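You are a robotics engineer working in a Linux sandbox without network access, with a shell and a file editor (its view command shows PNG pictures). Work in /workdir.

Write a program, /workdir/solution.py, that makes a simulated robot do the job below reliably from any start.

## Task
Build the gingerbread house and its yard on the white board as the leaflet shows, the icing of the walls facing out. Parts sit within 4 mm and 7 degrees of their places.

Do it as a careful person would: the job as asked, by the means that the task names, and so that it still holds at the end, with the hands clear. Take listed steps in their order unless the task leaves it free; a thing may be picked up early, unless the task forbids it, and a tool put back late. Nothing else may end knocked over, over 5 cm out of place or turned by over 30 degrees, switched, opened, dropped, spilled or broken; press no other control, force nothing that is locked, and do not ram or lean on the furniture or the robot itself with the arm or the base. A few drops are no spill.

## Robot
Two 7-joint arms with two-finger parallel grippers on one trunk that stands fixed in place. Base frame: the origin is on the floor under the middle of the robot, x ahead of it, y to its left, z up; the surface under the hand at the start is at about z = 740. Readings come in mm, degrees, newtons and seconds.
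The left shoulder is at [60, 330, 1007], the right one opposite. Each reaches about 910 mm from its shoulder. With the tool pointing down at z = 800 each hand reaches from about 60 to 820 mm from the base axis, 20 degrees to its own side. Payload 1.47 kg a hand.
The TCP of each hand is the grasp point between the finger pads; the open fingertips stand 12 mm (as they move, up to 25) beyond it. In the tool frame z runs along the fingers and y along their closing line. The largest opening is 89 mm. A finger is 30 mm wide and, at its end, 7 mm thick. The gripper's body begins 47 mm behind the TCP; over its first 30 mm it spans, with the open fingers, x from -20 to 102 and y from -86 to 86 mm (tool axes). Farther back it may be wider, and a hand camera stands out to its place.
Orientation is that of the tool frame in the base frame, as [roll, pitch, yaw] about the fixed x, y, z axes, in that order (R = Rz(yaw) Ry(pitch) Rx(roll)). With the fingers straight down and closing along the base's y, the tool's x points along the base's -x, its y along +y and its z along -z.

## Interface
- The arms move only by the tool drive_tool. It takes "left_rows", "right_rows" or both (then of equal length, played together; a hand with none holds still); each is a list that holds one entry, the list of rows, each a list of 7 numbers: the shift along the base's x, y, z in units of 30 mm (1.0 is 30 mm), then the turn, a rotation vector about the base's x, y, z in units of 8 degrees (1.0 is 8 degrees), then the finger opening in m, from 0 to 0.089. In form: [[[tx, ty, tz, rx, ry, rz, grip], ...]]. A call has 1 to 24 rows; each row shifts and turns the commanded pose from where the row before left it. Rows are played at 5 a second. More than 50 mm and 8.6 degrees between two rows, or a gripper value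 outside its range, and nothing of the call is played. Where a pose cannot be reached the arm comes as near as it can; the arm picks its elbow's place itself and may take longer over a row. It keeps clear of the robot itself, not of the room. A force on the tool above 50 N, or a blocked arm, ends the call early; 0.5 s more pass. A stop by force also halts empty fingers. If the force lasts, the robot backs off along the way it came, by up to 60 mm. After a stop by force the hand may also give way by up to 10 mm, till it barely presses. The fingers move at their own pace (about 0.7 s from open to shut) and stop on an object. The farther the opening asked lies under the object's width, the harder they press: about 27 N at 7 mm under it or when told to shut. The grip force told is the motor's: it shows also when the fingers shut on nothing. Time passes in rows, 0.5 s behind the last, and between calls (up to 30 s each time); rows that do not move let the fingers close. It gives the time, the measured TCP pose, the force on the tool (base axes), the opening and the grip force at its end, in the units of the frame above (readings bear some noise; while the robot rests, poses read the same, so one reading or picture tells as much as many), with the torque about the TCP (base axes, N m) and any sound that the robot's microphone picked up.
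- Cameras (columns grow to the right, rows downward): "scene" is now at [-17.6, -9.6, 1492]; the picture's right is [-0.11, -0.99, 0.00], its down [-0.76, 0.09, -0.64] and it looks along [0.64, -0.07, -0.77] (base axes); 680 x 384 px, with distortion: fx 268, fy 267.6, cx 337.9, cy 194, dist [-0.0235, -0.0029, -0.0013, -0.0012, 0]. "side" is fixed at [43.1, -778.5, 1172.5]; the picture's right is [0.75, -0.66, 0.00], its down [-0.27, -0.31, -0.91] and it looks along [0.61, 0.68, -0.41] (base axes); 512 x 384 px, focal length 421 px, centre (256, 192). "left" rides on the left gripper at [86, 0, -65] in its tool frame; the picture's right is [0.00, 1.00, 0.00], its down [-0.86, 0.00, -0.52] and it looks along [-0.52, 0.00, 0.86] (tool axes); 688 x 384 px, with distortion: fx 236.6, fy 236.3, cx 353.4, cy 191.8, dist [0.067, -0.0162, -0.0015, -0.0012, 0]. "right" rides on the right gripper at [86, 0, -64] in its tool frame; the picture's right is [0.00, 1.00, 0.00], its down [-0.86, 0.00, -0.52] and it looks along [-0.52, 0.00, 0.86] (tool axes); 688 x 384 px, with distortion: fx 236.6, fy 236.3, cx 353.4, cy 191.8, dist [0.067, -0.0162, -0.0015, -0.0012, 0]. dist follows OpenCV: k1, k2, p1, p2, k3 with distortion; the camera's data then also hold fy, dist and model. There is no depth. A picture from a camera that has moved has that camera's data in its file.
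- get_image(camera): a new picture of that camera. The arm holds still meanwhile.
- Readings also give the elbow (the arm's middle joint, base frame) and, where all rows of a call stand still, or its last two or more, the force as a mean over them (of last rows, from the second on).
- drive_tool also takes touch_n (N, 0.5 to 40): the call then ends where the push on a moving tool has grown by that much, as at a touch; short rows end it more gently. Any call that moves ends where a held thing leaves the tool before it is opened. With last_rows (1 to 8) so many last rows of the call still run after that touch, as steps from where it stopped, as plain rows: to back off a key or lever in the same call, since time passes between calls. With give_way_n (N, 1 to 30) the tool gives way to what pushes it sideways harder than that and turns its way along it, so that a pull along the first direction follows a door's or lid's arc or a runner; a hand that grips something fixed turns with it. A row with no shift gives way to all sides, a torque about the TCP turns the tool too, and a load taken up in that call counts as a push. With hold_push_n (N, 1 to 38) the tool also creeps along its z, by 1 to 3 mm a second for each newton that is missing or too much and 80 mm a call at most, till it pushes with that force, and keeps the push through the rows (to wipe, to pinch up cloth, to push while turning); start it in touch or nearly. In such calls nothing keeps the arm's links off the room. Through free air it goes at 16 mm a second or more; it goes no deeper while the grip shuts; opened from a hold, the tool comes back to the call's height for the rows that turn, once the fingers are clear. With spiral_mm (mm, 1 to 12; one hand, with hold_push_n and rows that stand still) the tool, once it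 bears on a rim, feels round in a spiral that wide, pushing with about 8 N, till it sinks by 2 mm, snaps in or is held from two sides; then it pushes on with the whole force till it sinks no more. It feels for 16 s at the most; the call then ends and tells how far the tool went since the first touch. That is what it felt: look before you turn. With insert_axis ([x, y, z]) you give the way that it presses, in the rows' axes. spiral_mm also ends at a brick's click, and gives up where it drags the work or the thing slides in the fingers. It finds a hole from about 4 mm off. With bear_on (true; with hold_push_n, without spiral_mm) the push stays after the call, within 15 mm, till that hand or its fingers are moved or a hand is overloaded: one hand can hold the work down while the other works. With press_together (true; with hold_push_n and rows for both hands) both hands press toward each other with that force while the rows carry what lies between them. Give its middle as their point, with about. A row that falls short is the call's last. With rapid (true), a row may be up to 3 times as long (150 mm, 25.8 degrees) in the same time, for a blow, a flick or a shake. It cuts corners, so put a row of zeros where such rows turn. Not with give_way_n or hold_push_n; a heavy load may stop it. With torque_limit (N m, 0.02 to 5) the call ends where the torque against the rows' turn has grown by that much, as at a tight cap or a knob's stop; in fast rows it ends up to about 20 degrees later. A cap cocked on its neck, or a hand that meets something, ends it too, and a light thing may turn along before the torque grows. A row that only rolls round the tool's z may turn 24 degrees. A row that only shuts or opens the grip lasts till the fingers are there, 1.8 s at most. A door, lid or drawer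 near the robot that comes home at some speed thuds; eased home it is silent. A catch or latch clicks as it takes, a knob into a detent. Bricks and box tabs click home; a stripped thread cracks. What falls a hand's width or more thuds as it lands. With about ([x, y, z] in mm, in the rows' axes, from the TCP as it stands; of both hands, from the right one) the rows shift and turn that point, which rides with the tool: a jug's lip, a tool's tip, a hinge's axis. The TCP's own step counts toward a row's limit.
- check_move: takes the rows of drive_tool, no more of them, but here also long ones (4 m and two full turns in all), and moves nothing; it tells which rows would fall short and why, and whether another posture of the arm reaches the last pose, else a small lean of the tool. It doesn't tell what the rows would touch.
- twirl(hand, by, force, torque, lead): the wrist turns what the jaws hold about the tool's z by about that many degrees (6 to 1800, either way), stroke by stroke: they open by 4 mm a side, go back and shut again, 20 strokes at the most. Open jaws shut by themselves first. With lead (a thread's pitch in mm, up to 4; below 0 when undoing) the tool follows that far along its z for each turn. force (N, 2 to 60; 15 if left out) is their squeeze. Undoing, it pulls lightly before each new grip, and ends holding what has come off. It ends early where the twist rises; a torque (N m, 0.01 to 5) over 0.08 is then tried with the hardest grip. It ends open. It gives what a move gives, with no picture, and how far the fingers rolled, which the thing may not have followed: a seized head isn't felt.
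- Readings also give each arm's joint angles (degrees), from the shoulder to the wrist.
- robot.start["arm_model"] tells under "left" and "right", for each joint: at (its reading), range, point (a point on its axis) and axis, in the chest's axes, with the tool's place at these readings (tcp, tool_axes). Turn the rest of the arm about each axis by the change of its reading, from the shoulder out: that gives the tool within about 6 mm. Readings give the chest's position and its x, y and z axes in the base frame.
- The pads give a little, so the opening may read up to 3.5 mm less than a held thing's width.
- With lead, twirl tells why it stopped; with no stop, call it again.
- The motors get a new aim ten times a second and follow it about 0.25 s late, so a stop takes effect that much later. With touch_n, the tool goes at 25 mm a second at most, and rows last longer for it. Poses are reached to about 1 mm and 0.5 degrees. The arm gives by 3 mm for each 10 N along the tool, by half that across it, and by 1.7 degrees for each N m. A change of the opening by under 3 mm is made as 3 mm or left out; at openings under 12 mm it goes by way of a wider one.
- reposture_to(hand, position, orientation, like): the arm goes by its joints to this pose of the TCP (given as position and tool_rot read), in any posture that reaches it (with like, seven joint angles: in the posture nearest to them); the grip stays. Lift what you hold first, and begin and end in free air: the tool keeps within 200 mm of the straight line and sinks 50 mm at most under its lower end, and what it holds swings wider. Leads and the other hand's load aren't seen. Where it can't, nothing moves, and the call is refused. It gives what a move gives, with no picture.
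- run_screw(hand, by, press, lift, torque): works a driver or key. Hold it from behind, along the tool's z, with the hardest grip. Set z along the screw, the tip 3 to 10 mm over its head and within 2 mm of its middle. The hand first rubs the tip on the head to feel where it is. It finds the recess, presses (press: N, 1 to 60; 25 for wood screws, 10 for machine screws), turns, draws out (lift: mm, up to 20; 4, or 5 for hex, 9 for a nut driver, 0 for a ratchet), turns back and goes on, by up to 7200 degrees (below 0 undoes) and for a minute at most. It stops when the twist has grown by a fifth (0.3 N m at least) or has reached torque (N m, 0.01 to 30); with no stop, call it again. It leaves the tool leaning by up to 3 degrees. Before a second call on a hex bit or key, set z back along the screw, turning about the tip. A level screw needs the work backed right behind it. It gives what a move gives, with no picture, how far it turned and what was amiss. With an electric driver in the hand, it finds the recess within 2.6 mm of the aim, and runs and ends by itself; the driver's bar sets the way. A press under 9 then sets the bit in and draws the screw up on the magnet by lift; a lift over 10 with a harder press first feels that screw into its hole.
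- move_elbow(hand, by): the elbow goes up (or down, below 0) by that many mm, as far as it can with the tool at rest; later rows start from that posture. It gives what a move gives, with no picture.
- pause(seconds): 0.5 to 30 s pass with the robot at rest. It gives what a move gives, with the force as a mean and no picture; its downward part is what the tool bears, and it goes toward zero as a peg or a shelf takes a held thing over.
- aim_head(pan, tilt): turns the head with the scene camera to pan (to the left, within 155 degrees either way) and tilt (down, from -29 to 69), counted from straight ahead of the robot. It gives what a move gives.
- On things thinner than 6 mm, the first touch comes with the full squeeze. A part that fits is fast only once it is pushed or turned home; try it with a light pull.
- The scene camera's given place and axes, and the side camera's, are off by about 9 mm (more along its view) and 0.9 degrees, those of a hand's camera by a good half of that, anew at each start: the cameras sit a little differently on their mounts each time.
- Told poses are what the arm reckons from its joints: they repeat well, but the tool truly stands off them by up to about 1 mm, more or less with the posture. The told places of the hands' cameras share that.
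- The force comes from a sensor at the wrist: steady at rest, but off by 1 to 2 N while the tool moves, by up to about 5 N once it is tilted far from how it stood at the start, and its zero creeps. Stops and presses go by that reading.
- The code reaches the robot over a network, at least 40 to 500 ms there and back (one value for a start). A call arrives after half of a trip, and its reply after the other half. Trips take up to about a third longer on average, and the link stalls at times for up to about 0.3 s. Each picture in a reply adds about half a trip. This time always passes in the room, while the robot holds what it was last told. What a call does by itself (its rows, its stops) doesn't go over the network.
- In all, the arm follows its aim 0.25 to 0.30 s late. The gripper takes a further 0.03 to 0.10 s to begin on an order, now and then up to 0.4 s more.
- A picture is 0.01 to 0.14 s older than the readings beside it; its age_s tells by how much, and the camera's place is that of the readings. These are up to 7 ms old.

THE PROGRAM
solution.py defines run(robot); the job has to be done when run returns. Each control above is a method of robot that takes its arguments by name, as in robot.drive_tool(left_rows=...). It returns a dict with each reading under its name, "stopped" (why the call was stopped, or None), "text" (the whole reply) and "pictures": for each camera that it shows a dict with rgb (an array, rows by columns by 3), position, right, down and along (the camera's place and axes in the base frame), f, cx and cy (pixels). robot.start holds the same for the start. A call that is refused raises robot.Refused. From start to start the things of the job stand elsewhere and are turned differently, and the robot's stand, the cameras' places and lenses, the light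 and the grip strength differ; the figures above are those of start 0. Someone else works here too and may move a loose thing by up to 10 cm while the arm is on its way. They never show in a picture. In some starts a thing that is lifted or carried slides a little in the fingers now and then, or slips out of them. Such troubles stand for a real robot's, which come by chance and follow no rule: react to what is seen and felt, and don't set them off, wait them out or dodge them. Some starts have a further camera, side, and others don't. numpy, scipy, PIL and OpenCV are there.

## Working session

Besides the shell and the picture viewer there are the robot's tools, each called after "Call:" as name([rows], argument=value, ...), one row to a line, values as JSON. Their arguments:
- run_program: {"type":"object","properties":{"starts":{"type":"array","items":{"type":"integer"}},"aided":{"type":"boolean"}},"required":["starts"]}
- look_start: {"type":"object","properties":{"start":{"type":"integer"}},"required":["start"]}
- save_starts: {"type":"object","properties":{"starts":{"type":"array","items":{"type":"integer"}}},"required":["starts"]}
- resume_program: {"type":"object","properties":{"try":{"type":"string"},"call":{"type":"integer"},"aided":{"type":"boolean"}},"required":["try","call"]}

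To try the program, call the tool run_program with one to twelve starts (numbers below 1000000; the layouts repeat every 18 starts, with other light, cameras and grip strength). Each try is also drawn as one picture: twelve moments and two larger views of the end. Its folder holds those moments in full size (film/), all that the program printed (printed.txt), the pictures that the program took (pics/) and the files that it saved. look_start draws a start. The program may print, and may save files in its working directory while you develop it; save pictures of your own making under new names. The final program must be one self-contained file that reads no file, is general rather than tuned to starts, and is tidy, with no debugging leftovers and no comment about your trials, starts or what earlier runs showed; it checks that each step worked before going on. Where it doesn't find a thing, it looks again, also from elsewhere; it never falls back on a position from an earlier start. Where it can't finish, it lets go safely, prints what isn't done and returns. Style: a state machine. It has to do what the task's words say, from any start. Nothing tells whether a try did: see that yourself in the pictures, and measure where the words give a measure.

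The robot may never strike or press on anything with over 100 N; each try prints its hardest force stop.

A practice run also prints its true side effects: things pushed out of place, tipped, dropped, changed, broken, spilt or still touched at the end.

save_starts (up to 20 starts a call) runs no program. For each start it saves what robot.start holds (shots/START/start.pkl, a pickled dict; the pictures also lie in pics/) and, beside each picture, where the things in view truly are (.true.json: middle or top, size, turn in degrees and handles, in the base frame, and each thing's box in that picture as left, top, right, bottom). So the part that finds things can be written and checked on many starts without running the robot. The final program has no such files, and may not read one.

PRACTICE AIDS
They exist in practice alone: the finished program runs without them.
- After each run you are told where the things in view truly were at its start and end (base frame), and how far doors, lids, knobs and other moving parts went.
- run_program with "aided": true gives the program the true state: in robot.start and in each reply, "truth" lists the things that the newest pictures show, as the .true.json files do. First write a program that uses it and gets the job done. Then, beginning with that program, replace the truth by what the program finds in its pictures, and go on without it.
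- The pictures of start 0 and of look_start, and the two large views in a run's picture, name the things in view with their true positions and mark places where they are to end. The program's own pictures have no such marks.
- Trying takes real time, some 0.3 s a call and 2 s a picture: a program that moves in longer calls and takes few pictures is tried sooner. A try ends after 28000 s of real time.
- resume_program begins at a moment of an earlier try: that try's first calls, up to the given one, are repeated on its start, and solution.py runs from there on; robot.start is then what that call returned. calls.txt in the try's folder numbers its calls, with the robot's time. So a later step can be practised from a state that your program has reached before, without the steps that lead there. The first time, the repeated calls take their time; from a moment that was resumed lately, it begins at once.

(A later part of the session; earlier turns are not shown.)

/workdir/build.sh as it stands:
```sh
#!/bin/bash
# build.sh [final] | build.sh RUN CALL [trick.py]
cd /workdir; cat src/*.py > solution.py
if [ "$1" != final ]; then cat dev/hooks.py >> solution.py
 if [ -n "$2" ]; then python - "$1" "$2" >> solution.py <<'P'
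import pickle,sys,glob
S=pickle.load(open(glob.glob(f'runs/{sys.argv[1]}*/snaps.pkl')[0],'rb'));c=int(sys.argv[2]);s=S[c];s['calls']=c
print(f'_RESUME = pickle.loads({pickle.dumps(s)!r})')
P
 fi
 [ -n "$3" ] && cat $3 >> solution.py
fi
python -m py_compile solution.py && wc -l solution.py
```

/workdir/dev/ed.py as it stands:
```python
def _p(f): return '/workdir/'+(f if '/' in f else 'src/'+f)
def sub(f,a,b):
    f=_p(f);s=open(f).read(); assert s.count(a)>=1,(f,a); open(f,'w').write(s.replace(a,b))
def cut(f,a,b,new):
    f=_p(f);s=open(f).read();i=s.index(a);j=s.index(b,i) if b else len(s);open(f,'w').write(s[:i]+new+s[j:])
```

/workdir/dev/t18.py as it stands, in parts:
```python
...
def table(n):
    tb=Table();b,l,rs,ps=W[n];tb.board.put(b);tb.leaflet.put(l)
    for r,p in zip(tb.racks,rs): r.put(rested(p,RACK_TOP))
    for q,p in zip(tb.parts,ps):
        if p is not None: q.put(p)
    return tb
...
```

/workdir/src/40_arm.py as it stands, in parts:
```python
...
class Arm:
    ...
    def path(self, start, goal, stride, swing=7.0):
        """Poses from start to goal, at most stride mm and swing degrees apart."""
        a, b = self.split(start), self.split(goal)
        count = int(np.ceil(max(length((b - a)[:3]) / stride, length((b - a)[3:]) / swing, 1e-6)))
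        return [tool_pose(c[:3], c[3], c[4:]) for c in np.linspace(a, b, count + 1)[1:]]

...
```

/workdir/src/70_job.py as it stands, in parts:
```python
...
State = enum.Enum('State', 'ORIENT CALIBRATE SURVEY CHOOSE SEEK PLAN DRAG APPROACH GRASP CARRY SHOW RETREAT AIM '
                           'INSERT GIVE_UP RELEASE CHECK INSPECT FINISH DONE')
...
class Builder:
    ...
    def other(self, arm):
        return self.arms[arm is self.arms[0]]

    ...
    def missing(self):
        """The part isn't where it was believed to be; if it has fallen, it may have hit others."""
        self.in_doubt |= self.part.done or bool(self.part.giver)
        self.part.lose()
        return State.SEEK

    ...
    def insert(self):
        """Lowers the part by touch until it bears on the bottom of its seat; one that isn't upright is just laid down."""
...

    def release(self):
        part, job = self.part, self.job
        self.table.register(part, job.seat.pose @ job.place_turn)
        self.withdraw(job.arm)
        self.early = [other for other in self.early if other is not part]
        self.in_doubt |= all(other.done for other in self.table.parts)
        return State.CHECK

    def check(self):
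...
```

```bash
cd /workdir && python - <<'E'
import sys; sys.path.insert(0,'dev')
from ed import *
sub('70_job.py', """    def release(self):
        part, job = self.part, self.job
""", """    def release(self):
        \"\"\"Lets go and backs off; a part that wasn't set down upright has to be found anew.\"\"\"
        part, job = self.part, self.job
""")
sub('70_job.py', """        self.in_doubt |= all(other.done for other in self.table.parts)
        return State.CHECK
""", """        self.in_doubt |= all(other.done for other in self.table.parts)
        return self.missing() if job.seat.rest[2, 2] < 1 else State.CHECK
""")
E
./build.sh && cat src/10_geom.py src/40_arm.py
```

```text
2359 solution.py
import collections
import copy
import enum
import functools
import itertools

import cv2
import numpy as np
from scipy.ndimage import gaussian_filter1d
from scipy.optimize import least_squares
from scipy.spatial import cKDTree
from scipy.spatial.transform import Rotation

# ------------------------------------------------------------------ poses
# Millimetres, degrees and newtons throughout. A pose is a 4 x 4 matrix.

X, Y, Z = np.eye(3)


def unit(v):
    v = np.asarray(v, float)
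    return v / np.maximum(np.linalg.norm(v, axis=-1, keepdims=True), 1e-9)


def length(v):
    return float(np.linalg.norm(v))


def frame(place=(0, 0, 0), axes=None):
    pose = np.eye(4)
    pose[:3, 3] = place
    if axes is not None:
        pose[:3, :3] = axes
    return pose


def shift(*offset):
    return frame(np.hstack(offset))


def turn(rotation_vector):
    return frame(axes=cv2.Rodrigues(np.radians(np.asarray(rotation_vector, float)))[0])


def inverse(pose):
    return frame(-pose[:3, 3] @ pose[:3, :3], pose[:3, :3].T)


def apply(pose, points):
    return np.asarray(points, float) @ pose[:3, :3].T + pose[:3, 3]


def transposed(poses):
    return np.swapaxes(poses, -1, -2)


def rotation_of(pose):
    return Rotation.from_matrix(pose[:3, :3]).as_rotvec(degrees=True)


def motion(step):
    """The pose for a shift and a rotation vector, given as six numbers."""
    return shift(step[:3]) @ turn(step[3:])


def step_between(a, b):
    """The six numbers that lead from pose a to pose b, in the axes of a."""
    between = inverse(a) @ b
    return np.r_[between[:3, 3], rotation_of(between)]


def apart(a, b):
    """Distance and angle between two poses."""
    step = step_between(a, b)
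    return length(step[:3]), length(step[3:])


def angle_between(a, b):
    return float(np.degrees(np.arccos(np.clip(unit(a) @ unit(b), -1, 1))))


def bearing(v):
    return float(np.degrees(np.arctan2(v[1], v[0])))


def direction(angle):
    return np.array([np.cos(np.radians(angle)), np.sin(np.radians(angle)), 0.0])


def rested(pose, height):
    """The pose set level at a height."""
    return shift(pose[0, 3], pose[1, 3], height) @ turn(Z * bearing(pose[:3, 0]))


def about(pivot, change):
    """A change, given in the frame of a pivot, in the base frame."""
    return pivot @ change @ inverse(pivot)


# ------------------------------------------------------------------ the arms

DOWN = frame(axes=np.diag([-1.0, 1.0, -1.0]))
ARM_SPAN = 649.0
WRIST_OFFSET = 76.0
WRIST_TO_TCP = 247.0
LEAST_SPARE = 6.0
LEAST_SHIFT, LEAST_TURN = 1.15, 0.55


def tool_pose(place, yaw, lean=(0, 0, 0)):
    """Fingers down, camera towards yaw + 180 degrees, then leaned by a level rotation vector."""
    return shift(place) @ turn(lean) @ turn(Z * yaw) @ DOWN


class Arm:
    """One arm: its kinematics, its moves and its camera."""

    def __init__(self, robot, side):
        self.robot, self.side = robot, side
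        self.sign = 1 if side == 'left' else -1
        model, chest = robot.start['arm_model'][side], np.array(robot.start['chest position'], float)
        self.zero, self.limits = np.array(model['at'], float), np.array(model['range'], float)
        self.pivots, self.axes = np.array(model['point']) + chest, unit(model['axis'])
        self.tool = frame(np.array(model['tcp']) + chest, np.array(model['tool_axes']).T)
        self.shoulder = chest + (60, 330 * self.sign, 0)
        self.home = tool_pose((380, 400 * self.sign, 1000), 180)
        self.forget_calibration()
        self.read(robot.start)
        self.grip, self.job = min(self.opening, 89.0), None

    def forget_calibration(self):
        """The camera's pose in the tool frame, and its white."""
        self.mount, self.white = None, (1, 1, 1)

    def read(self, reply):
        def reading(name):
            return np.array(reply[f'{self.side}_{name}'], float)

        self.pose = frame(reading('position'), Rotation.from_euler('xyz', reading('tool_rot'), degrees=True).as_matrix())
        self.opening, self.squeeze = float(reading('opening')), float(reading('gripper_force'))
        self.stopped = reply['stopped']

    def forward(self, joints):
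        moved, pivots, axes = np.eye(4), [], []
        for pivot, axis, angle in zip(self.pivots, self.axes, joints - self.zero):
            pivots.append(apply(moved, pivot))
            axes.append(moved[:3, :3] @ axis)
            moved = shift(pivots[-1]) @ turn(axes[-1] * angle) @ shift(-pivots[-1]) @ moved
        return moved @ self.tool, np.array(pivots), np.array(axes)

    def posture(self, pose):
        """Joint angles for a pose with the elbow up and the arm least twisted."""
        joints = np.array([bearing(pose[:3, 3] - self.shoulder), 0, 0, 90, 0, 80, 0.0])
        for attempt in range(80):
            tool, pivots, axes = self.forward(joints)
            error = np.r_[(pose - tool)[:3, 3] / 300, np.radians(rotation_of(pose @ inverse(tool)))]
            jacobian = np.c_[np.cross(axes, tool[:3, 3] - pivots) / 300, axes].T
            solver = jacobian.T @ np.linalg.inv(jacobian @ jacobian.T + 1e-4 * np.eye(6))
            change = solver @ error
            if attempt < 60:
                change -= 0.3 * (np.eye(7) - solver @ jacobian) @ np.radians(joints * (0, 0, 1, 0, 1, 0, 0))
            change *= min(1, 0.2 / max(1e-9, np.abs(change).max()))
            joints = np.clip(joints + np.degrees(change), self.limits[:, 0] + 2, self.limits[:, 1] - 2)
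        return joints

    def spare_reach(self, poses):
        """By how much the arm could stretch farther at a pose, or at each of many."""
        axis = poses[..., :3, 2]
        wrist = poses[..., :3, 3] - WRIST_TO_TCP * axis - self.shoulder
        along, across = (wrist * axis).sum(-1), np.linalg.norm(np.cross(wrist, axis), axis=-1)
        return ARM_SPAN - np.hypot(along, across - WRIST_OFFSET)

    def strain(self, poses):
        """How awkward a pose is, or each of many; infinite where the arm can't take it."""
        outward = np.einsum('...i,...ij->...j', poses[..., :3, 3] - self.shoulder, poses[..., :3, :3])
        roll = np.degrees(np.abs(np.arctan2(outward[..., 1], outward[..., 0])))
        lean = np.degrees(np.arccos(np.clip(-poses[..., 2, 2], -1, 1)))
        spare = self.spare_reach(poses)
        strain = (lean / 40) ** 2 + (roll / 140) ** 4 + (np.maximum(45 - spare, 0) / 25) ** 2
        return np.where((spare > LEAST_SPARE) & (roll < 160) & (lean < 66), strain, np.inf)

    def within_reach(self, pose, spare):
        """The pose, drawn towards the shoulder as far as it takes to leave so much spare reach."""
        inward = -direction(bearing(pose[:3, 3] - self.shoulder))
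        for _ in range(60):
            if self.spare_reach(pose) < spare:
                pose = shift(6 * inward) @ pose
        return pose

    def split(self, pose):
        """A pose as place, yaw and lean; the yaw is counted so that the wrist never passes its stop."""
        axis = pose[:3, 2]
        lean = unit(np.cross(-Z, axis)) * angle_between(-Z, axis)
        yaw = bearing(-(turn(-lean) @ pose)[:3, 0])
        outward = bearing(pose[:3, 3] - self.shoulder)
        return np.r_[pose[:3, 3], outward + (yaw - outward) % 360, lean]

    def path(self, start, goal, stride, swing=7.0):
        """Poses from start to goal, at most stride mm and swing degrees apart."""
        a, b = self.split(start), self.split(goal)
        count = int(np.ceil(max(length((b - a)[:3]) / stride, length((b - a)[3:]) / swing, 1e-6)))
        return [tool_pose(c[:3], c[3], c[4:]) for c in np.linspace(a, b, count + 1)[1:]]

    def drive(self, poses, **options):
        rows = [np.r_[(b - a)[:3, 3] / 30, rotation_of(b @ inverse(a)) / 8, self.grip / 1000].tolist()
                for a, b in zip([self.pose] + poses, poses)]
        self.read(self.robot.drive_tool(**{f'{self.side}_rows': [rows]}, **options))

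    def move(self, *goals, stride=35.0, **options):
        """Drives through the goals; tells whether it got to the end without a stop."""
        poses = []
        for start, goal in zip((self.pose,) + goals, goals):
            poses += self.path(start, goal, stride)
        for first in range(0, len(poses), 24):
            self.drive(poses[first:first + 24], **options)
            if self.stopped or max(apart(self.pose, poses[:first + 24][-1])) > 5:
                return False
        return True

    def settle(self, goal, point=(0, 0, 0), **options):
        """Brings a point of the tool to where a goal has it, as nearly as the arm's least steps allow."""
        for _ in range(4):
            twist = rotation_of(goal @ inverse(self.pose))
            twist *= np.abs(twist) > LEAST_TURN / 2
            turned = shift(self.pose[:3, 3]) @ turn(twist) @ frame(axes=self.pose[:3, :3])
            miss = apply(goal, point) - apply(turned, point)
            miss *= np.abs(miss) > LEAST_SHIFT / 2
            if not miss.any() and not twist.any():
                break
            if not self.move(shift(miss) @ turned, **options):
                return False
        return True

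        self.grip = float(np.clip(opening, 0, 89))
        self.drive([self.pose] * 2)

    def look(self):
        picture = self.robot.get_image(camera=self.side)['pictures'][self.side]
        if self.mount is None:
            self.mount = inverse(self.pose) @ told_camera(picture)
        return View(picture, self.pose @ self.mount, self.white, self.pose, self.opening)

    def reposture(self, pose):
        """Goes by the joints to a pose in free air, in the posture that leaves the most play."""
        angles = Rotation.from_matrix(pose[:3, :3]).as_euler('xyz', degrees=True)
        try:
            self.read(self.robot.reposture_to(hand=self.side, position=pose[:3, 3].tolist(),
                                              orientation=angles.tolist(), like=self.posture(pose).tolist()))
        except self.robot.Refused:
            return False
        return not self.stopped
```

Call:
run_program(starts=[107,108,109,110,111,112])

```text
start 107: the program ran to its end; ended at 1322 s after 592 calls; force stops 0; side effects: none; picture: runs/026_start107/film.png
truly, at the start (base frame, mm): snow board middle [547.0, -127.0, 749.0], turned -100.0 degrees; window gable middle [684.0, 263.0, 802.0], turned -94.0 degrees; door gable middle [675.0, 139.0, 802.0], turned -94.0 degrees; gingerbread wall middle [636.0, 266.0, 783.0], turned -94.0 degrees; gingerbread roof middle [508.0, 270.0, 758.0], turned 72.0 degrees; tree lower half middle [565.0, -395.0, 781.0], turned -90.0 degrees; tree upper half middle [610.0, -395.0, 783.0], turned -90.0 degrees; biscuit fence middle [520.0, -395.0, 769.0], turned -90.0 degrees; candy cane middle [596.0, -327.0, 782.0], turned 0.0 degrees; gingerbread wall middle [627.0, 142.0, 783.0], turned -94.0 degrees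; gingerbread roof middle [479.0, 136.0, 758.0], turned 98.0 degrees; tree lower half middle [565.0, -475.0, 781.0], turned -90.0 degrees; tree upper half middle [610.0, -475.0, 783.0], turned -90.0 degrees; biscuit fence middle [520.0, -475.0, 769.0], turned -90.0 degrees; candy cane middle [596.0, -543.0, 782.0], turned 0.0 degrees; biscuit chimney middle [384.0, -518.0, 766.0], turned 0.0 degrees
truly, at the end (base frame, mm): snow board middle [547.0, -127.0, 749.0], turned -100.0 degrees; window gable middle [631.0, -142.0, 800.0], turned 80.0 degrees; door gable middle [543.0, -126.0, 800.0], turned -100.0 degrees; gingerbread wall middle [594.0, -89.0, 781.0], turned 170.0 degrees; gingerbread roof middle [595.0, -94.0, 842.0], turned 80.0 degrees; tree lower half middle [492.0, -24.0, 779.0], turned 80.0 degrees; tree upper half middle [492.0, -23.0, 793.0], turned -10.0 degrees; biscuit fence middle [605.0, -27.0, 768.0], turned -10.0 degrees; candy cane middle [507.0, -75.0, 782.0], turned 80.0 degrees; gingerbread wall middle [577.0, -181.0, 781.0], turned -10.0 degrees; gingerbread roof middle [579.0, -174.0, 842.0], turned -100.0 degrees; tree lower half middle [460.0, -205.0, 779.0], turned 80.0 degrees; tree upper half middle [460.0, -205.0, 793.0], turned -10.0 degrees; biscuit fence middle [567.0, -242.0, 768.0], turned -10.0 degrees; candy cane middle [491.0, -162.0, 782.0], turned -100.0 degrees; biscuit chimney middle [586.0, -134.0, 875.0], turned 80.0 degrees
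The house and its yard are built.

start 108: the program ran to its end; ended at 1091 s after 562 calls; force stops 0; side effects: none; picture: runs/026_start108/film.png
truly, at the start (base frame, mm): snow board middle [631.0, -120.0, 749.0], turned -96.0 degrees; window gable middle [751.0, 310.0, 802.0], turned -98.0 degrees; door gable middle [733.0, 187.0, 802.0], turned -98.0 degrees; gingerbread wall middle [704.0, 317.0, 783.0], turned -98.0 degrees; gingerbread roof middle [608.0, 318.0, 758.0], turned 75.0 degrees; tree lower half middle [665.0, -395.0, 781.0], turned -90.0 degrees; tree upper half middle [710.0, -395.0, 783.0], turned -90.0 degrees; biscuit fence middle [620.0, -395.0, 769.0], turned -90.0 degrees; candy cane middle [696.0, -327.0, 782.0], turned 0.0 degrees; gingerbread wall middle [686.0, 194.0, 783.0], turned -98.0 degrees; gingerbread roof middle [561.0, 213.0, 758.0], turned -98.0 degrees; tree lower half middle [665.0, -475.0, 781.0], turned -90.0 degrees; tree upper half middle [710.0, -475.0, 783.0], turned -90.0 degrees; biscuit fence middle [620.0, -475.0, 769.0], turned -90.0 degrees; candy cane middle [696.0, -543.0, 782.0], turned 0.0 degrees; biscuit chimney middle [461.0, -193.0, 762.0], turned 134.0 degrees
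truly, at the end (base frame, mm): snow board middle [631.0, -120.0, 749.0], turned -96.0 degrees; window gable middle [716.0, -128.0, 800.0], turned 84.0 degrees; door gable middle [627.0, -119.0, 800.0], turned -96.0 degrees; gingerbread wall middle [677.0, -78.0, 781.0], turned 174.0 degrees; gingerbread roof middle [675.0, -82.0, 842.0], turned 84.0 degrees; tree lower half middle [569.0, -21.0, 779.0], turned 84.0 degrees; tree upper half middle [570.0, -20.0, 793.0], turned -6.0 degrees; biscuit fence middle [682.0, -15.0, 768.0], turned -6.0 degrees; candy cane middle [588.0, -71.0, 782.0], turned 84.0 degrees; gingerbread wall middle [666.0, -170.0, 781.0], turned -5.0 degrees; gingerbread roof middle [668.0, -164.0, 842.0], turned -96.0 degrees; tree lower half middle [550.0, -204.0, 779.0], turned 84.0 degrees; tree upper half middle [551.0, -203.0, 793.0], turned -6.0 degrees; biscuit fence middle [659.0, -232.0, 768.0], turned -6.0 degrees; candy cane middle [579.0, -159.0, 782.0], turned -96.0 degrees; biscuit chimney middle [671.0, -123.0, 875.0], turned 84.0 degrees
The house and its yard are built.

start 109: the program ran to its end; ended at 1526 s after 645 calls; force stops 0; side effects: none; picture: runs/026_start109/film.png
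truly, at the start (base frame, mm): snow board middle [606.0, -99.0, 749.0], turned -91.0 degrees; window gable middle [686.0, 371.0, 802.0], turned -92.0 degrees; door gable middle [680.0, 247.0, 802.0], turned -92.0 degrees; gingerbread wall middle [638.0, 373.0, 783.0], turned -92.0 degrees; gingerbread roof middle [542.0, 405.0, 758.0], turned 93.0 degrees; tree lower half middle [615.0, -345.0, 781.0], turned -90.0 degrees; tree upper half middle [660.0, -345.0, 783.0], turned -90.0 degrees; biscuit fence middle [570.0, -345.0, 769.0], turned -90.0 degrees; candy cane middle [646.0, -277.0, 782.0], turned 0.0 degrees; gingerbread wall middle [632.0, 249.0, 783.0], turned -92.0 degrees; gingerbread roof middle [500.0, 273.0, 758.0], turned -138.0 degrees; tree lower half middle [615.0, -425.0, 781.0], turned -90.0 degrees; tree upper half middle [660.0, -425.0, 783.0], turned -90.0 degrees; biscuit fence middle [570.0, -425.0, 769.0], turned -90.0 degrees; candy cane middle [646.0, -493.0, 782.0], turned 0.0 degrees; biscuit chimney middle [417.0, -18.0, 762.0], turned -1.0 degrees
truly, at the end (base frame, mm): snow board middle [606.0, -99.0, 749.0], turned -91.0 degrees; window gable middle [764.0, -217.0, 753.0], turned 46.0 degrees; door gable middle [602.0, -99.0, 801.0], turned -91.0 degrees; gingerbread wall middle [655.0, -84.0, 761.0], turned 180.0 degrees; gingerbread roof middle [735.0, -42.0, 768.0], turned 92.0 degrees; tree lower half middle [615.0, -345.0, 781.0], turned -90.0 degrees; tree upper half middle [660.0, -345.0, 783.0], turned -90.0 degrees; biscuit fence middle [570.0, -345.0, 769.0], turned -90.0 degrees; candy cane middle [646.0, -277.0, 782.0], turned 0.0 degrees; gingerbread wall middle [645.0, -146.0, 781.0], turned -1.0 degrees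; gingerbread roof middle [500.0, 273.0, 758.0], turned -138.0 degrees; tree lower half middle [615.0, -425.0, 781.0], turned -90.0 degrees; tree upper half middle [660.0, -425.0, 783.0], turned -90.0 degrees; biscuit fence middle [570.0, -425.0, 769.0], turned -90.0 degrees; candy cane middle [646.0, -493.0, 782.0], turned 0.0 degrees; biscuit chimney middle [417.0, -18.0, 762.0], turned -1.0 degrees
Not in place: window gable, left roof, right roof, chimney, left fence, right fence, left lower tree half, right lower tree half, left upper tree half, right upper tree half, left candy cane, right candy cane, red gumdrop, yellow gumdrop, purple gumdrop

start 110: the program ran to its end; ended at 1159 s after 552 calls; force stops 0; side effects: none; picture: runs/026_start110/film.png
truly, at the start (base frame, mm): snow board middle [590.0, 12.0, 749.0], turned -86.0 degrees; window gable middle [706.0, 417.0, 802.0], turned -105.0 degrees; door gable middle [673.0, 297.0, 802.0], turned -105.0 degrees; gingerbread wall middle [659.0, 430.0, 783.0], turned -105.0 degrees; gingerbread roof middle [552.0, 452.0, 758.0], turned -103.0 degrees; tree lower half middle [615.0, -245.0, 781.0], turned -90.0 degrees; tree upper half middle [660.0, -245.0, 783.0], turned -90.0 degrees; biscuit fence middle [570.0, -245.0, 769.0], turned -90.0 degrees; candy cane middle [646.0, -177.0, 782.0], turned 0.0 degrees; gingerbread wall middle [627.0, 310.0, 783.0], turned -105.0 degrees; gingerbread roof middle [505.0, 344.0, 758.0], turned -105.0 degrees; tree lower half middle [615.0, -325.0, 781.0], turned -90.0 degrees; tree upper half middle [660.0, -325.0, 783.0], turned -90.0 degrees; biscuit fence middle [570.0, -325.0, 769.0], turned -90.0 degrees; candy cane middle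 [646.0, -393.0, 782.0], turned 0.0 degrees; biscuit chimney middle [740.0, -340.0, 762.0], turned 153.0 degrees
truly, at the end (base frame, mm): snow board middle [590.0, 12.0, 749.0], turned -86.0 degrees; window gable middle [676.0, 18.0, 800.0], turned 94.0 degrees; door gable middle [586.0, 12.0, 800.0], turned -86.0 degrees; gingerbread wall middle [626.0, 61.0, 781.0], turned -176.0 degrees; gingerbread roof middle [629.0, 56.0, 842.0], turned 94.0 degrees; tree lower half middle [512.0, 98.0, 779.0], turned -86.0 degrees; tree upper half middle [513.0, 99.0, 793.0], turned -176.0 degrees; biscuit fence middle [623.0, 123.0, 768.0], turned -176.0 degrees; candy cane middle [540.0, 52.0, 782.0], turned 94.0 degrees; gingerbread wall middle [634.0, -33.0, 781.0], turned 4.0 degrees; gingerbread roof middle [633.0, -26.0, 842.0], turned -86.0 degrees; tree lower half middle [525.0, -85.0, 779.0], turned -86.0 degrees; tree upper half middle [526.0, -85.0, 793.0], turned -176.0 degrees; biscuit fence middle [639.0, -94.0, 768.0], turned -176.0 degrees; candy cane middle [546.0, -36.0, 782.0], turned -86.0 degrees; biscuit chimney middle [631.0, 15.0, 875.0], turned 94.0 degrees
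The house and its yard are built.

start 111: the program ran to its end; ended at 1068 s after 567 calls; force stops 0; side effects: none; picture: runs/026_start111/film.png
truly, at the start (base frame, mm): snow board middle [703.0, 2.0, 749.0], turned -92.0 degrees; window gable middle [788.0, 410.0, 802.0], turned -97.0 degrees; door gable middle [772.0, 287.0, 802.0], turned -97.0 degrees; gingerbread wall middle [740.0, 416.0, 783.0], turned -97.0 degrees; gingerbread roof middle [643.0, 455.0, 758.0], turned 88.0 degrees; tree lower half middle [715.0, -245.0, 781.0], turned -90.0 degrees; tree upper half middle [760.0, -245.0, 783.0], turned -90.0 degrees; biscuit fence middle [670.0, -245.0, 769.0], turned -90.0 degrees; candy cane middle [746.0, -177.0, 782.0], turned 0.0 degrees; gingerbread wall middle [724.0, 293.0, 783.0], turned -97.0 degrees; gingerbread roof middle [632.0, 315.0, 758.0], turned -84.0 degrees; tree lower half middle [715.0, -325.0, 781.0], turned -90.0 degrees; tree upper half middle [760.0, -325.0, 783.0], turned -90.0 degrees; biscuit fence middle [670.0, -325.0, 769.0], turned -90.0 degrees; candy cane middle [746.0, -393.0, 782.0], turned 0.0 degrees; biscuit chimney middle [733.0, -520.0, 762.0], turned 53.0 degrees
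truly, at the end (base frame, mm): snow board middle [703.0, 2.0, 749.0], turned -92.0 degrees; window gable middle [789.0, 0.0, 800.0], turned 88.0 degrees; door gable middle [699.0, 3.0, 800.0], turned -92.0 degrees; gingerbread wall middle [744.0, 48.0, 781.0], turned 178.0 degrees; gingerbread roof middle [745.0, 42.0, 842.0], turned 88.0 degrees; tree lower half middle [634.0, 96.0, 779.0], turned -92.0 degrees; tree upper half middle [633.0, 97.0, 793.0], turned 178.0 degrees; biscuit fence middle [746.0, 111.0, 768.0], turned 178.0 degrees; candy cane middle [656.0, 48.0, 782.0], turned 89.0 degrees; gingerbread wall middle [741.0, -46.0, 781.0], turned -2.0 degrees; gingerbread roof middle [741.0, -39.0, 842.0], turned -92.0 degrees; tree lower half middle [629.0, -87.0, 779.0], turned -92.0 degrees; tree upper half middle [628.0, -87.0, 793.0], turned 178.0 degrees; biscuit fence middle [740.0, -108.0, 768.0], turned 178.0 degrees; candy cane middle [654.0, -41.0, 782.0], turned -92.0 degrees; biscuit chimney middle [743.0, 1.0, 875.0], turned 88.0 degrees
The house and its yard are built.

start 112: the program ran to its end; ended at 1348 s after 590 calls; force stops 0; side effects: none; picture: runs/026_start112/film.png
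truly, at the start (base frame, mm): snow board middle [629.0, 17.0, 749.0], turned -95.0 degrees; window gable middle [726.0, 495.0, 802.0], turned -89.0 degrees; door gable middle [729.0, 371.0, 802.0], turned -89.0 degrees; gingerbread wall middle [678.0, 494.0, 783.0], turned -89.0 degrees; gingerbread roof middle [552.0, 491.0, 758.0], turned -89.0 degrees; tree lower half middle [665.0, -245.0, 781.0], turned -90.0 degrees; tree upper half middle [710.0, -245.0, 783.0], turned -90.0 degrees; biscuit fence middle [620.0, -245.0, 769.0], turned -90.0 degrees; candy cane middle [696.0, -177.0, 782.0], turned 0.0 degrees; gingerbread wall middle [681.0, 370.0, 783.0], turned -89.0 degrees; gingerbread roof middle [555.0, 367.0, 758.0], turned -89.0 degrees; tree lower half middle [665.0, -325.0, 781.0], turned -90.0 degrees; tree upper half middle [710.0, -325.0, 783.0], turned -90.0 degrees; biscuit fence middle [620.0, -325.0, 769.0], turned -90.0 degrees; candy cane middle [696.0, -393.0, 782.0], turned 0.0 degrees; biscuit chimney middle [458.0, -9.0, 762.0], turned 36.0 degrees
truly, at the end (base frame, mm): snow board middle [629.0, 17.0, 749.0], turned -95.0 degrees; window gable middle [714.0, 11.0, 800.0], turned 85.0 degrees; door gable middle [624.0, 18.0, 800.0], turned -95.0 degrees; gingerbread wall middle [674.0, 60.0, 781.0], turned 176.0 degrees; gingerbread roof middle [673.0, 55.0, 842.0], turned 85.0 degrees; tree lower half middle [565.0, 115.0, 779.0], turned -95.0 degrees; tree upper half middle [564.0, 115.0, 793.0], turned 175.0 degrees; biscuit fence middle [677.0, 123.0, 768.0], turned 175.0 degrees; candy cane middle [585.0, 65.0, 782.0], turned 85.0 degrees; gingerbread wall middle [665.0, -33.0, 781.0], turned -4.0 degrees; gingerbread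 roof middle [666.0, -27.0, 842.0], turned -95.0 degrees; tree lower half middle [549.0, -69.0, 779.0], turned -95.0 degrees; tree upper half middle [550.0, -69.0, 793.0], turned 175.0 degrees; biscuit fence middle [660.0, -95.0, 768.0], turned 175.0 degrees; candy cane middle [578.0, -23.0, 782.0], turned -95.0 degrees; biscuit chimney middle [669.0, 14.0, 875.0], turned 85.0 degrees
The house and its yard are built.
```

```bash
cd /workdir && ./sm 026_start109; ./sm 026_start107 026_start108 026_start110 026_start111 026_start112 | grep -v ": [LR][0-9.]* c a i([-0-9]*)$"
```

```text
== 026_start109
 ORIENT CALIBRATE SURVEY mf
#89 door gable: L1.7 c a i(-0)
#111 window gable: L3.5 c a i(-0)
#132 left wall: L1.9 c a i(8)(7) SHOW c a i(-1)
#176 right wall: L3.3 c a i(5)(5) SHOW c a i(3)(3)
#221 left roof: L5.8 c a i(5)(4) SEEK INSPECT SEEK
#287 window gable: R4.3 c mf RETREAT mf c mf RETREAT mf c mf RETREAT mf c mf GIVE_UP c mf RETREAT mf c a stop mf SHOW c a stop mf SHOW c a stop mf SHOW c a stop mf SHOW c a stop mf c a stop mf c a stop mf c a stop mf c a stop mf c a i(22)(23)(22) SHOW c a i(23)(23)(23) a i(22)(23)(22) a i(22)(22)(22) a i(22)(22)(22) a i(22)(22)(22) SHOW c a i(25)(26)(26) a i(25)(25)(25) a i(25)(25)(25) a i(25)(25)(25) a i(25)(25)(25) a GIVE_UP stop mf SEEK INSPECT Tin SEEK
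#523 door gable: R3.0 c a i(-1) Tch Tch
#548 window gable: R3.0>door gable DRAG stop mf stop mf SEEK
#567 window gable: R3.0>door gable DRAG stop mf mf SEEK
#586 window gable: R3.0>door gable DRAG stop mf mf SEEK
#605 window gable: R3.0>door gable DRAG stop mf mf SEEK
#624 window gable: R3.0>door gable DRAG stop mf mf SEEK
#643 window gable: R3.0>door gable FINISH END 1526s calls 645 pics 223 cpu 396 mem 625
== 026_start107
 ORIENT CALIBRATE SURVEY
#171 door gable: L1.3 c a i(8)(0)
#418 left upper tree half: R3.7 c Tca SHOW c a i(1)
#488 right candy cane: R3.6 c a i(8)(8) SHOW c a i(-0)
#521 red gumdrop: R7.1 c Tca a i(-0)
#559 purple gumdrop: L7.1 c a i(0) INSPECT FINISH END 1322s calls 592 pics 195 cpu 213 mem 629
== 026_start108
 ORIENT CALIBRATE ORIENT CALIBRATE SURVEY
#104 door gable: L2.6 c a i(14)(13) SHOW Tsh c a i(-0)
#236 right roof: R7.5 SLIP mf c SEEK INSPECT
#493 red gumdrop: R7.1 c Tca a i(-0)
#534 purple gumdrop: R7.3 c Tca a i(0) INSPECT FINISH END 1091s calls 562 pics 174 cpu 150 mem 505
== 026_start110
 ORIENT CALIBRATE SURVEY mf
#192 right wall: L1.6 c a Tai SHOW c a i(-0)
#353 right lower tree half: R1.5 c a i(8)(-0)
#435 right candy cane: R3.9 c a i(8)(8) SHOW c a i(0) Tch
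#520 purple gumdrop: R7.3 c a i(-0) INSPECT FINISH END 1159s calls 552 pics 178 cpu 155 mem 558
== 026_start111
 ORIENT CALIBRATE SURVEY
#92 purple gumdrop: R21.1>a free spot c a i(-0)
#113 door gable: L13.8>the other hand c
#125 door gable: R3.4 c a i(2)(2)
#153 window gable: L24.0>the other hand c
#169 window gable: R21.8 c a Tai i(-0)
#265 right roof: L9.6 c a Tai i(-2)
#306 left fence: R6.2 c a i(8)(8) SHOW c a i(0)
#536 purple gumdrop: R7.3 c Tca a i(-1) INSPECT FINISH END 1068s calls 567 pics 171 cpu 161 mem 505
== 026_start112
 ORIENT CALIBRATE SURVEY
#205 right roof: L8.0 c SLIP thud mf SEEK INSPECT
#240 right roof: L21.9>the other hand c
#304 left fence: R3.7 SEEK
#323 left fence: R2.9 c a nr i(0)
#386 right lower tree half: R1.5 c a i(10)(9) SHOW c a i(12)(12) a i(13)(13) a i(12)(2)
#499 right candy cane: R4.0 c a i(8)(-0)
#562 purple gumdrop: L7.1 c a i(0) INSPECT FINISH END 1348s calls 590 pics 183 cpu 186 mem 499
```

View /workdir/runs/026_start109/film.png

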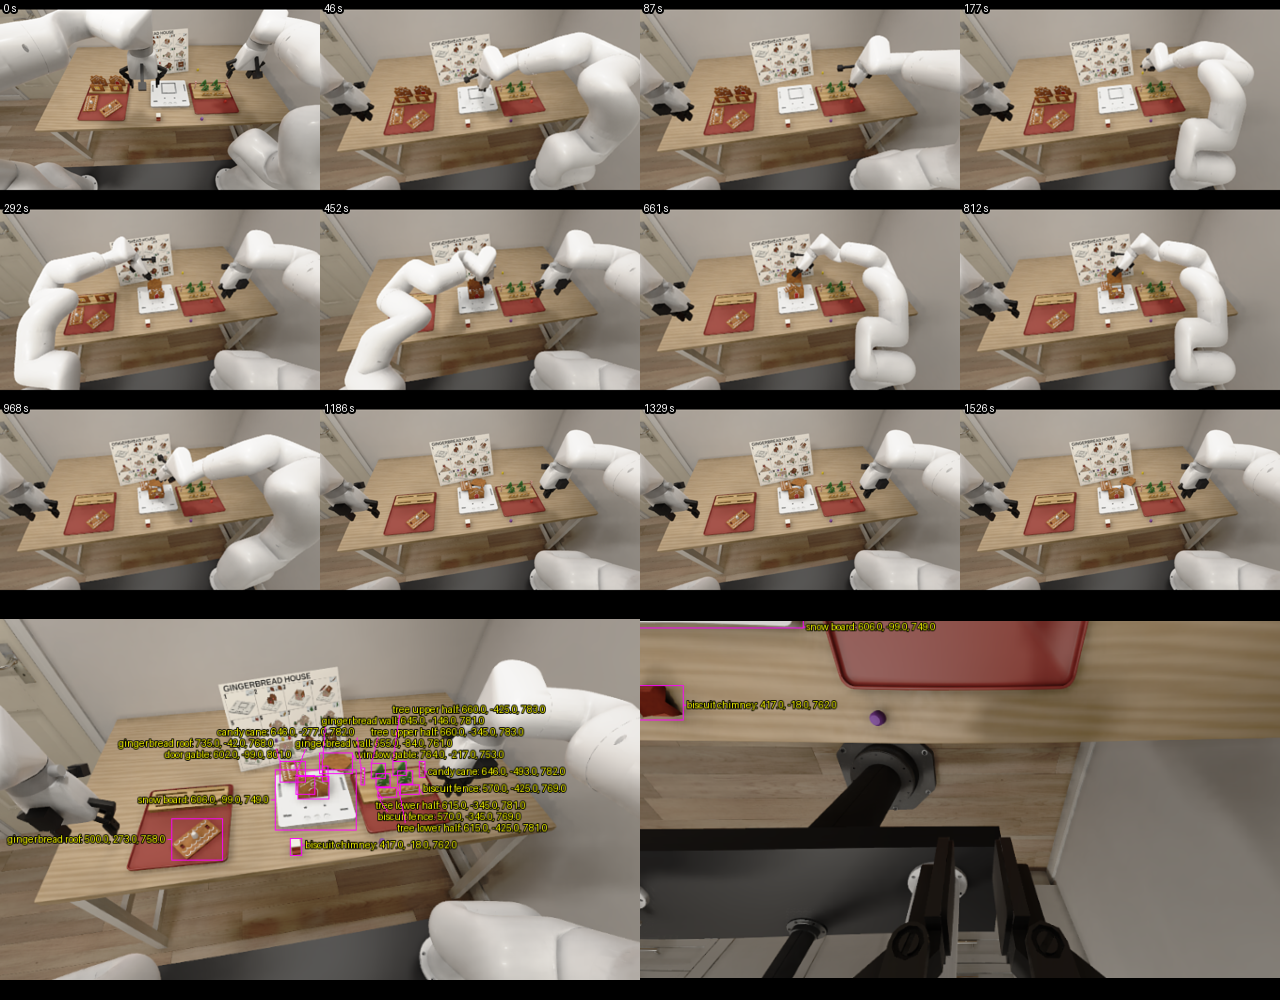

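```bash
cd /workdir && awk '/#111 /,/#300 /' runs/026_start109/log.txt | cut -c1-190 | head -190
```

```text
251s #111 PLAN window gable
    left cost 3.5 w7.0 to window gable grasp [ 2.8  0.  69.1] [-0.5  0.  -0.9] cam [-0.9  0.   0.5] cpu 0.0
251s #111 APPROACH 
    fit rack v[45] s0.75 c0.00 n255 [-1.   0.4  0.   0.   0.   0.2] 
    seen gable v[45] s0.75 c1.00 n155 [ 0.1 -0.  -0.   0.1  0.1 -0.3] 
      reg window gable a rack [685.7 371.  802.5] [-0.0, 0.0, 1.0]
258s #114 GRASP 
      grip 0.0 -> 5.7 26.5 N F [1.3 0.  0.1]
    learn gable v[46] s0.81 c0.82 n113 [ 0.7 -0.   0.2 -0.  -0.2 -0.1] 
270s #121 CARRY 
    meas gable v[47] s0.81 c0.83 n113  | -0.19 [  7.8   0.    2.7   0.1 -38.9  -0. ] 
    fit board v[48] s0.90 c0.00 n389 [ 0.2  0.2 -0.2 -0.  -0.   0.1] 
278s #125 AIM 
    meas gable v[49] s0.80 c0.73 n113  | -0.13 [ 9.6  0.  11.3 -0.  16.5  0. ] 
    fit board v[49] s0.92 c0.00 n318 [-0.1  0.1 -0.1  0.  -0.  -0. ] 
282s #127 INSERT 
      push 3.5 [-0.   0.  -0.  -0.2 -0.  -0.1] op 5.7 touch
287s #129 RELEASE 
      grip 19.0 -> 18.9 0.1 N F [-2.   0.9  0.7]
292s #131 CHECK 
    fit board v[50] s0.90 c0.00 n429 [-0.1 -0.2 -0.1 -0.   0.  -0.1] 
    meas gable v[50] s0.55 c0.88 n155  | +0.00 [ 0.2  0.  -0.  -0.   0.   0.1] 
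292s #132 PLAN left wall
    left cost 1.9 w7 to left wall grasp [-6.9  0.  53.5] [-0.2  0.  -1. ] cam [-1.   0.   0.2] cpu 0.9
292s #132 APPROACH 
    fit rack v[51] s0.67 c0.00 n284 [ 0.3 -1.1  0.  -0.  -0.  -0. ] 
    seen wall v[51] s0.78 c0.97 n108 [-0.   0.  -0.  -0.3  0.   0.2] 
      reg left wall a rack [637.  372.8 783. ] [0.0, -0.01, 1.0]
300s #135 GRASP 
      grip 0.0 -> 5.9 26.9 N F [ 0.4 -0.1  0.1]
    learn wall v[52] s0.75 c0.91 n122 [-1.7 -0.1  0.9  0.   0.   0. ] 
310s #141 CARRY 
    meas wall v[53] s0.77 c0.85 n128  | -0.12 [-1.  -0.  -5.1 -0.  -8.5  0. ] 
    fit board v[54] s0.92 c0.00 n359 [-0.1  0.1  0.1 -0.  -0.  -0. ] 
315s #144 AIM 
    meas wall v[55] s0.72 c0.81 n129  | -0.09 [ -0.9  -0.  -14.4  -0.   -7.2   0. ] 
    fit board v[55] s0.90 c0.00 n383 [0.3 0.2 0.1 0.  0.  0.1] 
318s #146 INSERT 
      push 3.5 [0.5 0.2 7.5 0.1 0.1 0. ] op 5.9 touch
      push 7 [ 0.5  0.6  7.4  0.1 -0.  -0.1] op 5.9 touch
337s #155 SHOW 
    meas wall v[56, 57] s0.86 c0.93 n301  | +0.00 [-1.   0.  -5.7 -0.   3.9  0. ] 
    learn wall v[56] s0.82 c0.88 n146 [-0.1  0.   0.2 -0.   0.5  0. ] 
348s #160 CARRY 
    meas wall v[58] s0.83 c0.88 n146  | -0.03 [-1.7  0.   1.3 -0.  -4.3 -0. ] 
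    fit board v[59] s0.88 c0.00 n358 [-0.4 -0.5  0.1  0.  -0.  -0.1] 
351s #163 AIM 
    meas wall v[60] s0.78 c0.79 n146  | -0.12 [ -3.3   0.   -1.4  -0.  -10.7  -0. ] 
    fit board v[60] s0.83 c0.00 n424 [ 0.2  0.   0.1 -0.   0.  -0.1] 
354s #165 INSERT 
      push 3.5 [-0.7 -0.1 -0.6 -0.1  0.   0.1] op 5.9 touch
369s #173 RELEASE 
      grip 19.0 -> 18.9 0.1 N F [-0.4  0.   0. ]
374s #175 CHECK 
    fit board v[61] s0.87 c0.00 n367 [-0.2  0.1 -0.2  0.   0.   0.1] 
    meas wall v[61] s0.83 c0.99 n83  | +0.00 [-0.   0.  -0.  -0.  -0.   0.1] 
374s #176 PLAN right wall
    left cost 3.3 w7 to right wall grasp [-3.2  0.  75.4] [ 0.3  0.  -0.9] cam [0.9 0.  0.3] cpu 0.1
374s #176 APPROACH 
    fit rack v[62] s0.68 c0.00 n242 [ 0.7 -0.4  0.  -0.   0.  -0. ] 
    seen wall v[62] s0.82 c1.00 n90 [ 0.1  0.1 -0.  -0.4 -0.  -0.5] 
      reg right wall a rack [631.8 248.1 783. ] [-0.0, -0.01, 1.0]
378s #178 GRASP 
      grip 0.0 -> 5.9 27.3 N F [-1.4  0.6  0.3]
    learn wall v[63] s0.78 c0.74 n104 [ 0.2 -0.1  0.9  0.  -0.5  0.1] 
387s #185 CARRY 
    meas wall v[64] s0.75 c0.74 n107  | -0.02 [ 0.9 -0.   0.5  0.   3.7 -0. ] 
    fit board v[65] s0.85 c0.00 n342 [ 0.1  0.5  0.1 -0.   0.   0.1] 
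393s #188 AIM 
    meas wall v[66] s0.79 c0.55 n107  | -0.00 [-0.1  0.  -0.5  0.   2.3 -0. ] 
    fit board v[66] s0.84 c0.00 n383 [ 0.1 -0.   0.2 -0.   0.  -0. ] 
395s #190 INSERT 
      push 3.5 [ 0.1  0.1  4.8 -0.2  0.3 -0.1] op 5.9 touch
      push 7 [ 0.3 -0.3  4.8 -0.2  0.3 -0.1] op 5.9 touch
418s #202 SHOW 
    meas wall v[67, 68] s0.83 c0.76 n261  | -0.01 [ 0.7  0.  -4.4  0.  -1.5 -0. ] 
    learn wall v[67] s0.77 c0.66 n109 [-0.7 -0.1 -0.3  0.  -0.2  0.1] 
429s #207 CARRY 
    meas wall v[69] s0.78 c0.67 n109  | -0.00 [ 0.  0.  0.  0.  0. -0.] 
    fit board v[70] s0.84 c0.00 n344 [-0.   0.1  0.2 -0.   0.  -0. ] 
432s #210 AIM 
    meas wall v[71] s0.70 c0.57 n109  | +0.06 [  0.2  -0.  -14.4   0.    1.4  -0. ] 
    fit board v[71] s0.85 c0.00 n378 [ 0.1 -0.2  0.1 -0.   0.  -0. ] 
435s #212 INSERT 
      push 3.5 [-0.7  0.1  3.2  0.1 -0.   0.2] op 5.9 touch
      push 7 [-0.9 -0.2  3.  -0.   0.3  0.1] op 5.9 touch
449s #218 RELEASE 
      grip 19.0 -> 18.9 0.0 N F [-0.2  0.3  0.4]
452s #220 CHECK 
    fit board v[72] s0.87 c0.00 n405 [-0.2  0.1  0.1 -0.   0.   0. ] 
    meas wall v[72] s0.79 c0.99 n86  | +0.01 [-6.  -0.6 -0.2 -1.1 -0.2  0.4] 
452s #221 PLAN left roof
    left cost 5.8 w17 to left roof grasp [ 0.   0.  35.5] [ 0.  0. -1.] cam [ 0. -1.  0.] cpu 0.4
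452s #221 APPROACH 
    meas roof v[73] s0.79 c0.74 n283  | -0.01 [-0.3 -0.2  0.   0.   0.   0.2] 
      reg left roof None [542.2 404.9 758. ] [-0.0, 0.0, 1.0]
458s #223 GRASP 
      grip 12.0 -> 16.7 10.9 N F [-0.8  0.8  0.4]
    learn roof v[74] s0.86 c0.70 n238 [-0.1  0.8 -0.9  0.4  0.   0. ] 
470s #233 CARRY 
    meas roof v[75] s0.81 c0.73 n298  | -0.00 [ 0.   0.1  0.   0.  -0.2 -0.2] 
    fit board v[76] s0.76 c0.00 n289 [ 0.3 -0.6  0.1 -0.  -0.  -0.2] 
474s #236 AIM 
    meas roof v[77] s0.76 c0.74 n294  | -0.00 [-0.1  0.2 -0.2  0.   0.1 -0.1] 
    fit board v[77] s0.79 c0.00 n315 [-0.1  0.3 -0.1 -0.  -0.   0.2] 
477s #238 INSERT 
      push 3.5 [ 0.1 -0.2  5.2  0.  -0.  -0.1] op 16.7 touch
      push 7 [-0.4 -0.6  3.9  0.   0.1 -0.1] op 16.7 touch
486s #244 RELEASE 
      grip 29.0 -> 29.2 0.3 N F [-2.4  1.7  0.3]
489s #246 CHECK 
    fit board v[78] s0.73 c0.00 n341 [-0.1  0.1  0.1 -0.  -0.  -0.1] 
    meas roof v[78] s0.42 c0.70 n272  | +0.02 [-1.4 -0.2 -0.3 -0.8 -3.4 -0.2] 
    fit board v[78, 79, 80] s0.83 c0.00 n903 [-0.   0.1  0.1 -0.  -0.   0. ] 
    meas roof v[78, 79, 80] s0.35 c0.67 n914  | +0.00 [-0.4 -0.   0.  -0.8  0.  -0.1] 
495s #251 SEEK left roof
    search rack v[81] s0.69 c0.85 n264 [605.3 -99.6 758.4] 
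    fit board v[81] s0.78 c0.00 n158 [ 0.4  0.6  0.   0.   0.  -0.1] 
    search rack v[81] s0.89 c0.10 n145 [657.6 308.4 761. ] 
    fit rack v[81] s0.89 c0.00 n144 [-0.9  1.7  0.   0.   0.  -0.1] 
    search rack v[81] s0.69 c0.19 n286 [ 612.2 -382.8  759.2] 
    fit rack v[81] s0.69 c0.00 n286 [ 0.3  0.1 -0.   0.   0.  -0.3] 
    search rack v[82, 83, 84] s0.56 c0.79 n2477 [605.6 -99.8 757.7] 
    fit board v[82, 83, 84] s0.73 c0.00 n1214 [ 0.1  0.1 -0.2  0.  -0.  -0. ] 
    sight roof v[81, 82, 83, 84] s0.31 c0.63 n1070 [ 0.   0.4  0.1 -2.5 -0.3 -1.4] 
    search roof v[81, 82, 83, 84] s0.35 c0.64 n545 [ 729.6 -100.4  755.4] 
    search roof v[81, 82, 83, 84] s0.31 c0.53 n566 [ 725.  -129.2  768.4] 
    search roof v[81, 82, 83, 84] s0.28 c0.77 n426 [ 706.7 -120.8  805.1] 
    search roof v[81, 82, 83, 84] s0.78 c0.62 n1149 [645.3 -61.3 830.9] 
    sight roof v[81, 82, 83, 84] s0.69 c0.59 n1168 [-0.1  0.1  0.  -0.2 -0.   0.1] 
    sight roof v[85, 86, 87] s0.35 c0.66 n911 [ 0.6 -0.8 -1.4 -0.   0.1  0.3] 
    search roof v[85, 86, 87] s0.36 c0.69 n238 [ 732.3 -121.7  733.8] 
    search roof v[85, 86, 87] s0.37 c0.69 n237 [ 732.5 -121.7  733.3] 
    search roof v[85, 86, 87] s0.47 c0.67 n779 [649.9 -60.7 798.6] 
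    search roof v[85, 86, 87] s0.82 c0.71 n948 [645.3 -61.3 830.5] 
    sight roof v[85, 86, 87] s0.73 c0.67 n959 [-0.  0. -0. -0. -0. -0.] 
      reg left roof None [642.8 -49.4 837.8] [-0.58, 0.06, 0.81]
537s #266 INSPECT 
    search rack v[88, 89, 90] s0.69 c0.91 n1876 [ 605.6 -100.   757.6] 
    fit board v[88, 89, 90] s0.87 c0.00 n954 [ 0.1  0.  -0.2  0.   0.   0. ] 
    meas gable v[88, 89, 90] s0.59 c0.85 n361  | +0.01 [-0.7 -0.1 -0.6  0.6  0.3  0.6] 
    meas gable v[88, 89, 90] s0.20 c0.86 n387  | +0.00 [ 0.2 -0.3  0.   0.3  0.1 -0. ] 
    meas wall v[88, 89, 90] s0.76 c0.15 n13  | -0.06 [ 15.5   7.1   9.  -11.4   7.7  10.2] 
    meas wall v[88, 89, 90] s0.71 c0.87 n288  | +0.06 [-1.4 -0.4 -1.1 -0.5  1.3 -0. ] 
555s #272 SEEK window gable
    search rack v[91] s0.75 c0.91 n205 [606.3 -99.9 757.4] 
    fit board v[91] s0.79 c0.00 n153 [ 0.1 -0.3 -0.   0.   0.   0. ] 
    search rack v[91] s0.90 c0.10 n145 [654.8 307.1 764. ] 
    fit rack v[91] s0.88 c0.00 n144 [-2.2  4.4  0.   0.   0.   0. ] 
    search rack v[91] s0.69 c0.20 n283 [ 616.8 -385.8  753.8] 
    fit rack v[91] s0.69 c0.00 n285 [-2.4 -4.2 -0.   0.   0.   0. ] 
    search rack v[92, 93, 94] s0.71 c0.74 n1714 [ 606.  -100.   757.5] 
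    fit board v[92, 93, 94] s0.81 c0.00 n1031 [-0.1  0.  -0.4 -0.   0.   0.1] 
    sight gable v[91, 92, 93, 94] s0.26 c0.91 n361 [-1.6  1.  -0.8  0.7  1.2  1.7] 
    search gable v[91, 92, 93, 94] s0.47 c0.93 n507 [ 709.2 -103.   744.8] 
    search gable v[91, 92, 93, 94] s0.44 c0.93 n527 [ 710.1 -105.2  743.1] 
    search gable v[91, 92, 93, 94] s0.55 c0.93 n622 [ 696.8 -103.4  744.9] 
    search gable v[91, 92, 93, 94] s0.69 c0.91 n570 [ 690.6 -101.1  746.3] 
    sight gable v[95, 96, 97] s0.33 c0.38 n443 [1.3 2.3 0.5 0.8 0.1 0.9] 
    search gable v[95, 96, 97] s0.33 c0.66 n402 [ 692.8 -104.4  734. ] 
    search gable v[95, 96, 97] s0.33 c0.67 n411 [ 692.5 -105.   734. ] 
    search gable v[95, 96, 97] s0.68 c0.91 n409 [ 690.2 -100.8  745.8] 
    search gable v[95, 96, 97] s0.69 c0.91 n386 [ 689.6 -100.9  745.6] 
      reg window gable None [ 701.4 -101.7  798.1] [0.02, 0.21, 0.98]
599s #287 PLAN window gable
    right cost 4.3 w7.0 to window gable grasp [-5.5  0.  68.9] [ 0.6  0.  -0.8] cam [0.8 0.  0.6] cpu 0.5
599s #287 APPROACH 
    meas gable v[98] s0.70 c0.98 n144  | -0.00 [ 0.3 -0.3  0.1 -0.  -0.2 -0.8] 
      reg window gable None [ 701.7 -101.4  798.1] [0.02, 0.21, 0.98]
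613s #289 GRASP 
      grip 0.0 -> 5.7 26.9 N F [-0.1  0.6 -0.1]
    learn gable v[99] s0.78 c1.00 n81 [-1.1  0.1  1.3  0.   0.2  0. ] 
626s #297 CARRY 
    meas gable v[100] s0.77 c1.00 n92  | -0.15 [-1.9  0.   2.8  0.  16.6 -0. ] 
      move failed right [ 5.1  3.3 -6.3 -0.8  0.8 -0.2] F [2.5 0.1 9.6] J [-20.  46.  41.  84.  16.  50. -90.] spare 90
628s #299 RETREAT 
      move failed right [-3.2 -1.1  8.2  0.7 -1.1  0.4] F [ 0.3 -0.2 -0.6] J [-44. -32.  26. 139.  14.  72. -26.] spare 301
633s #300 CARRY 
```

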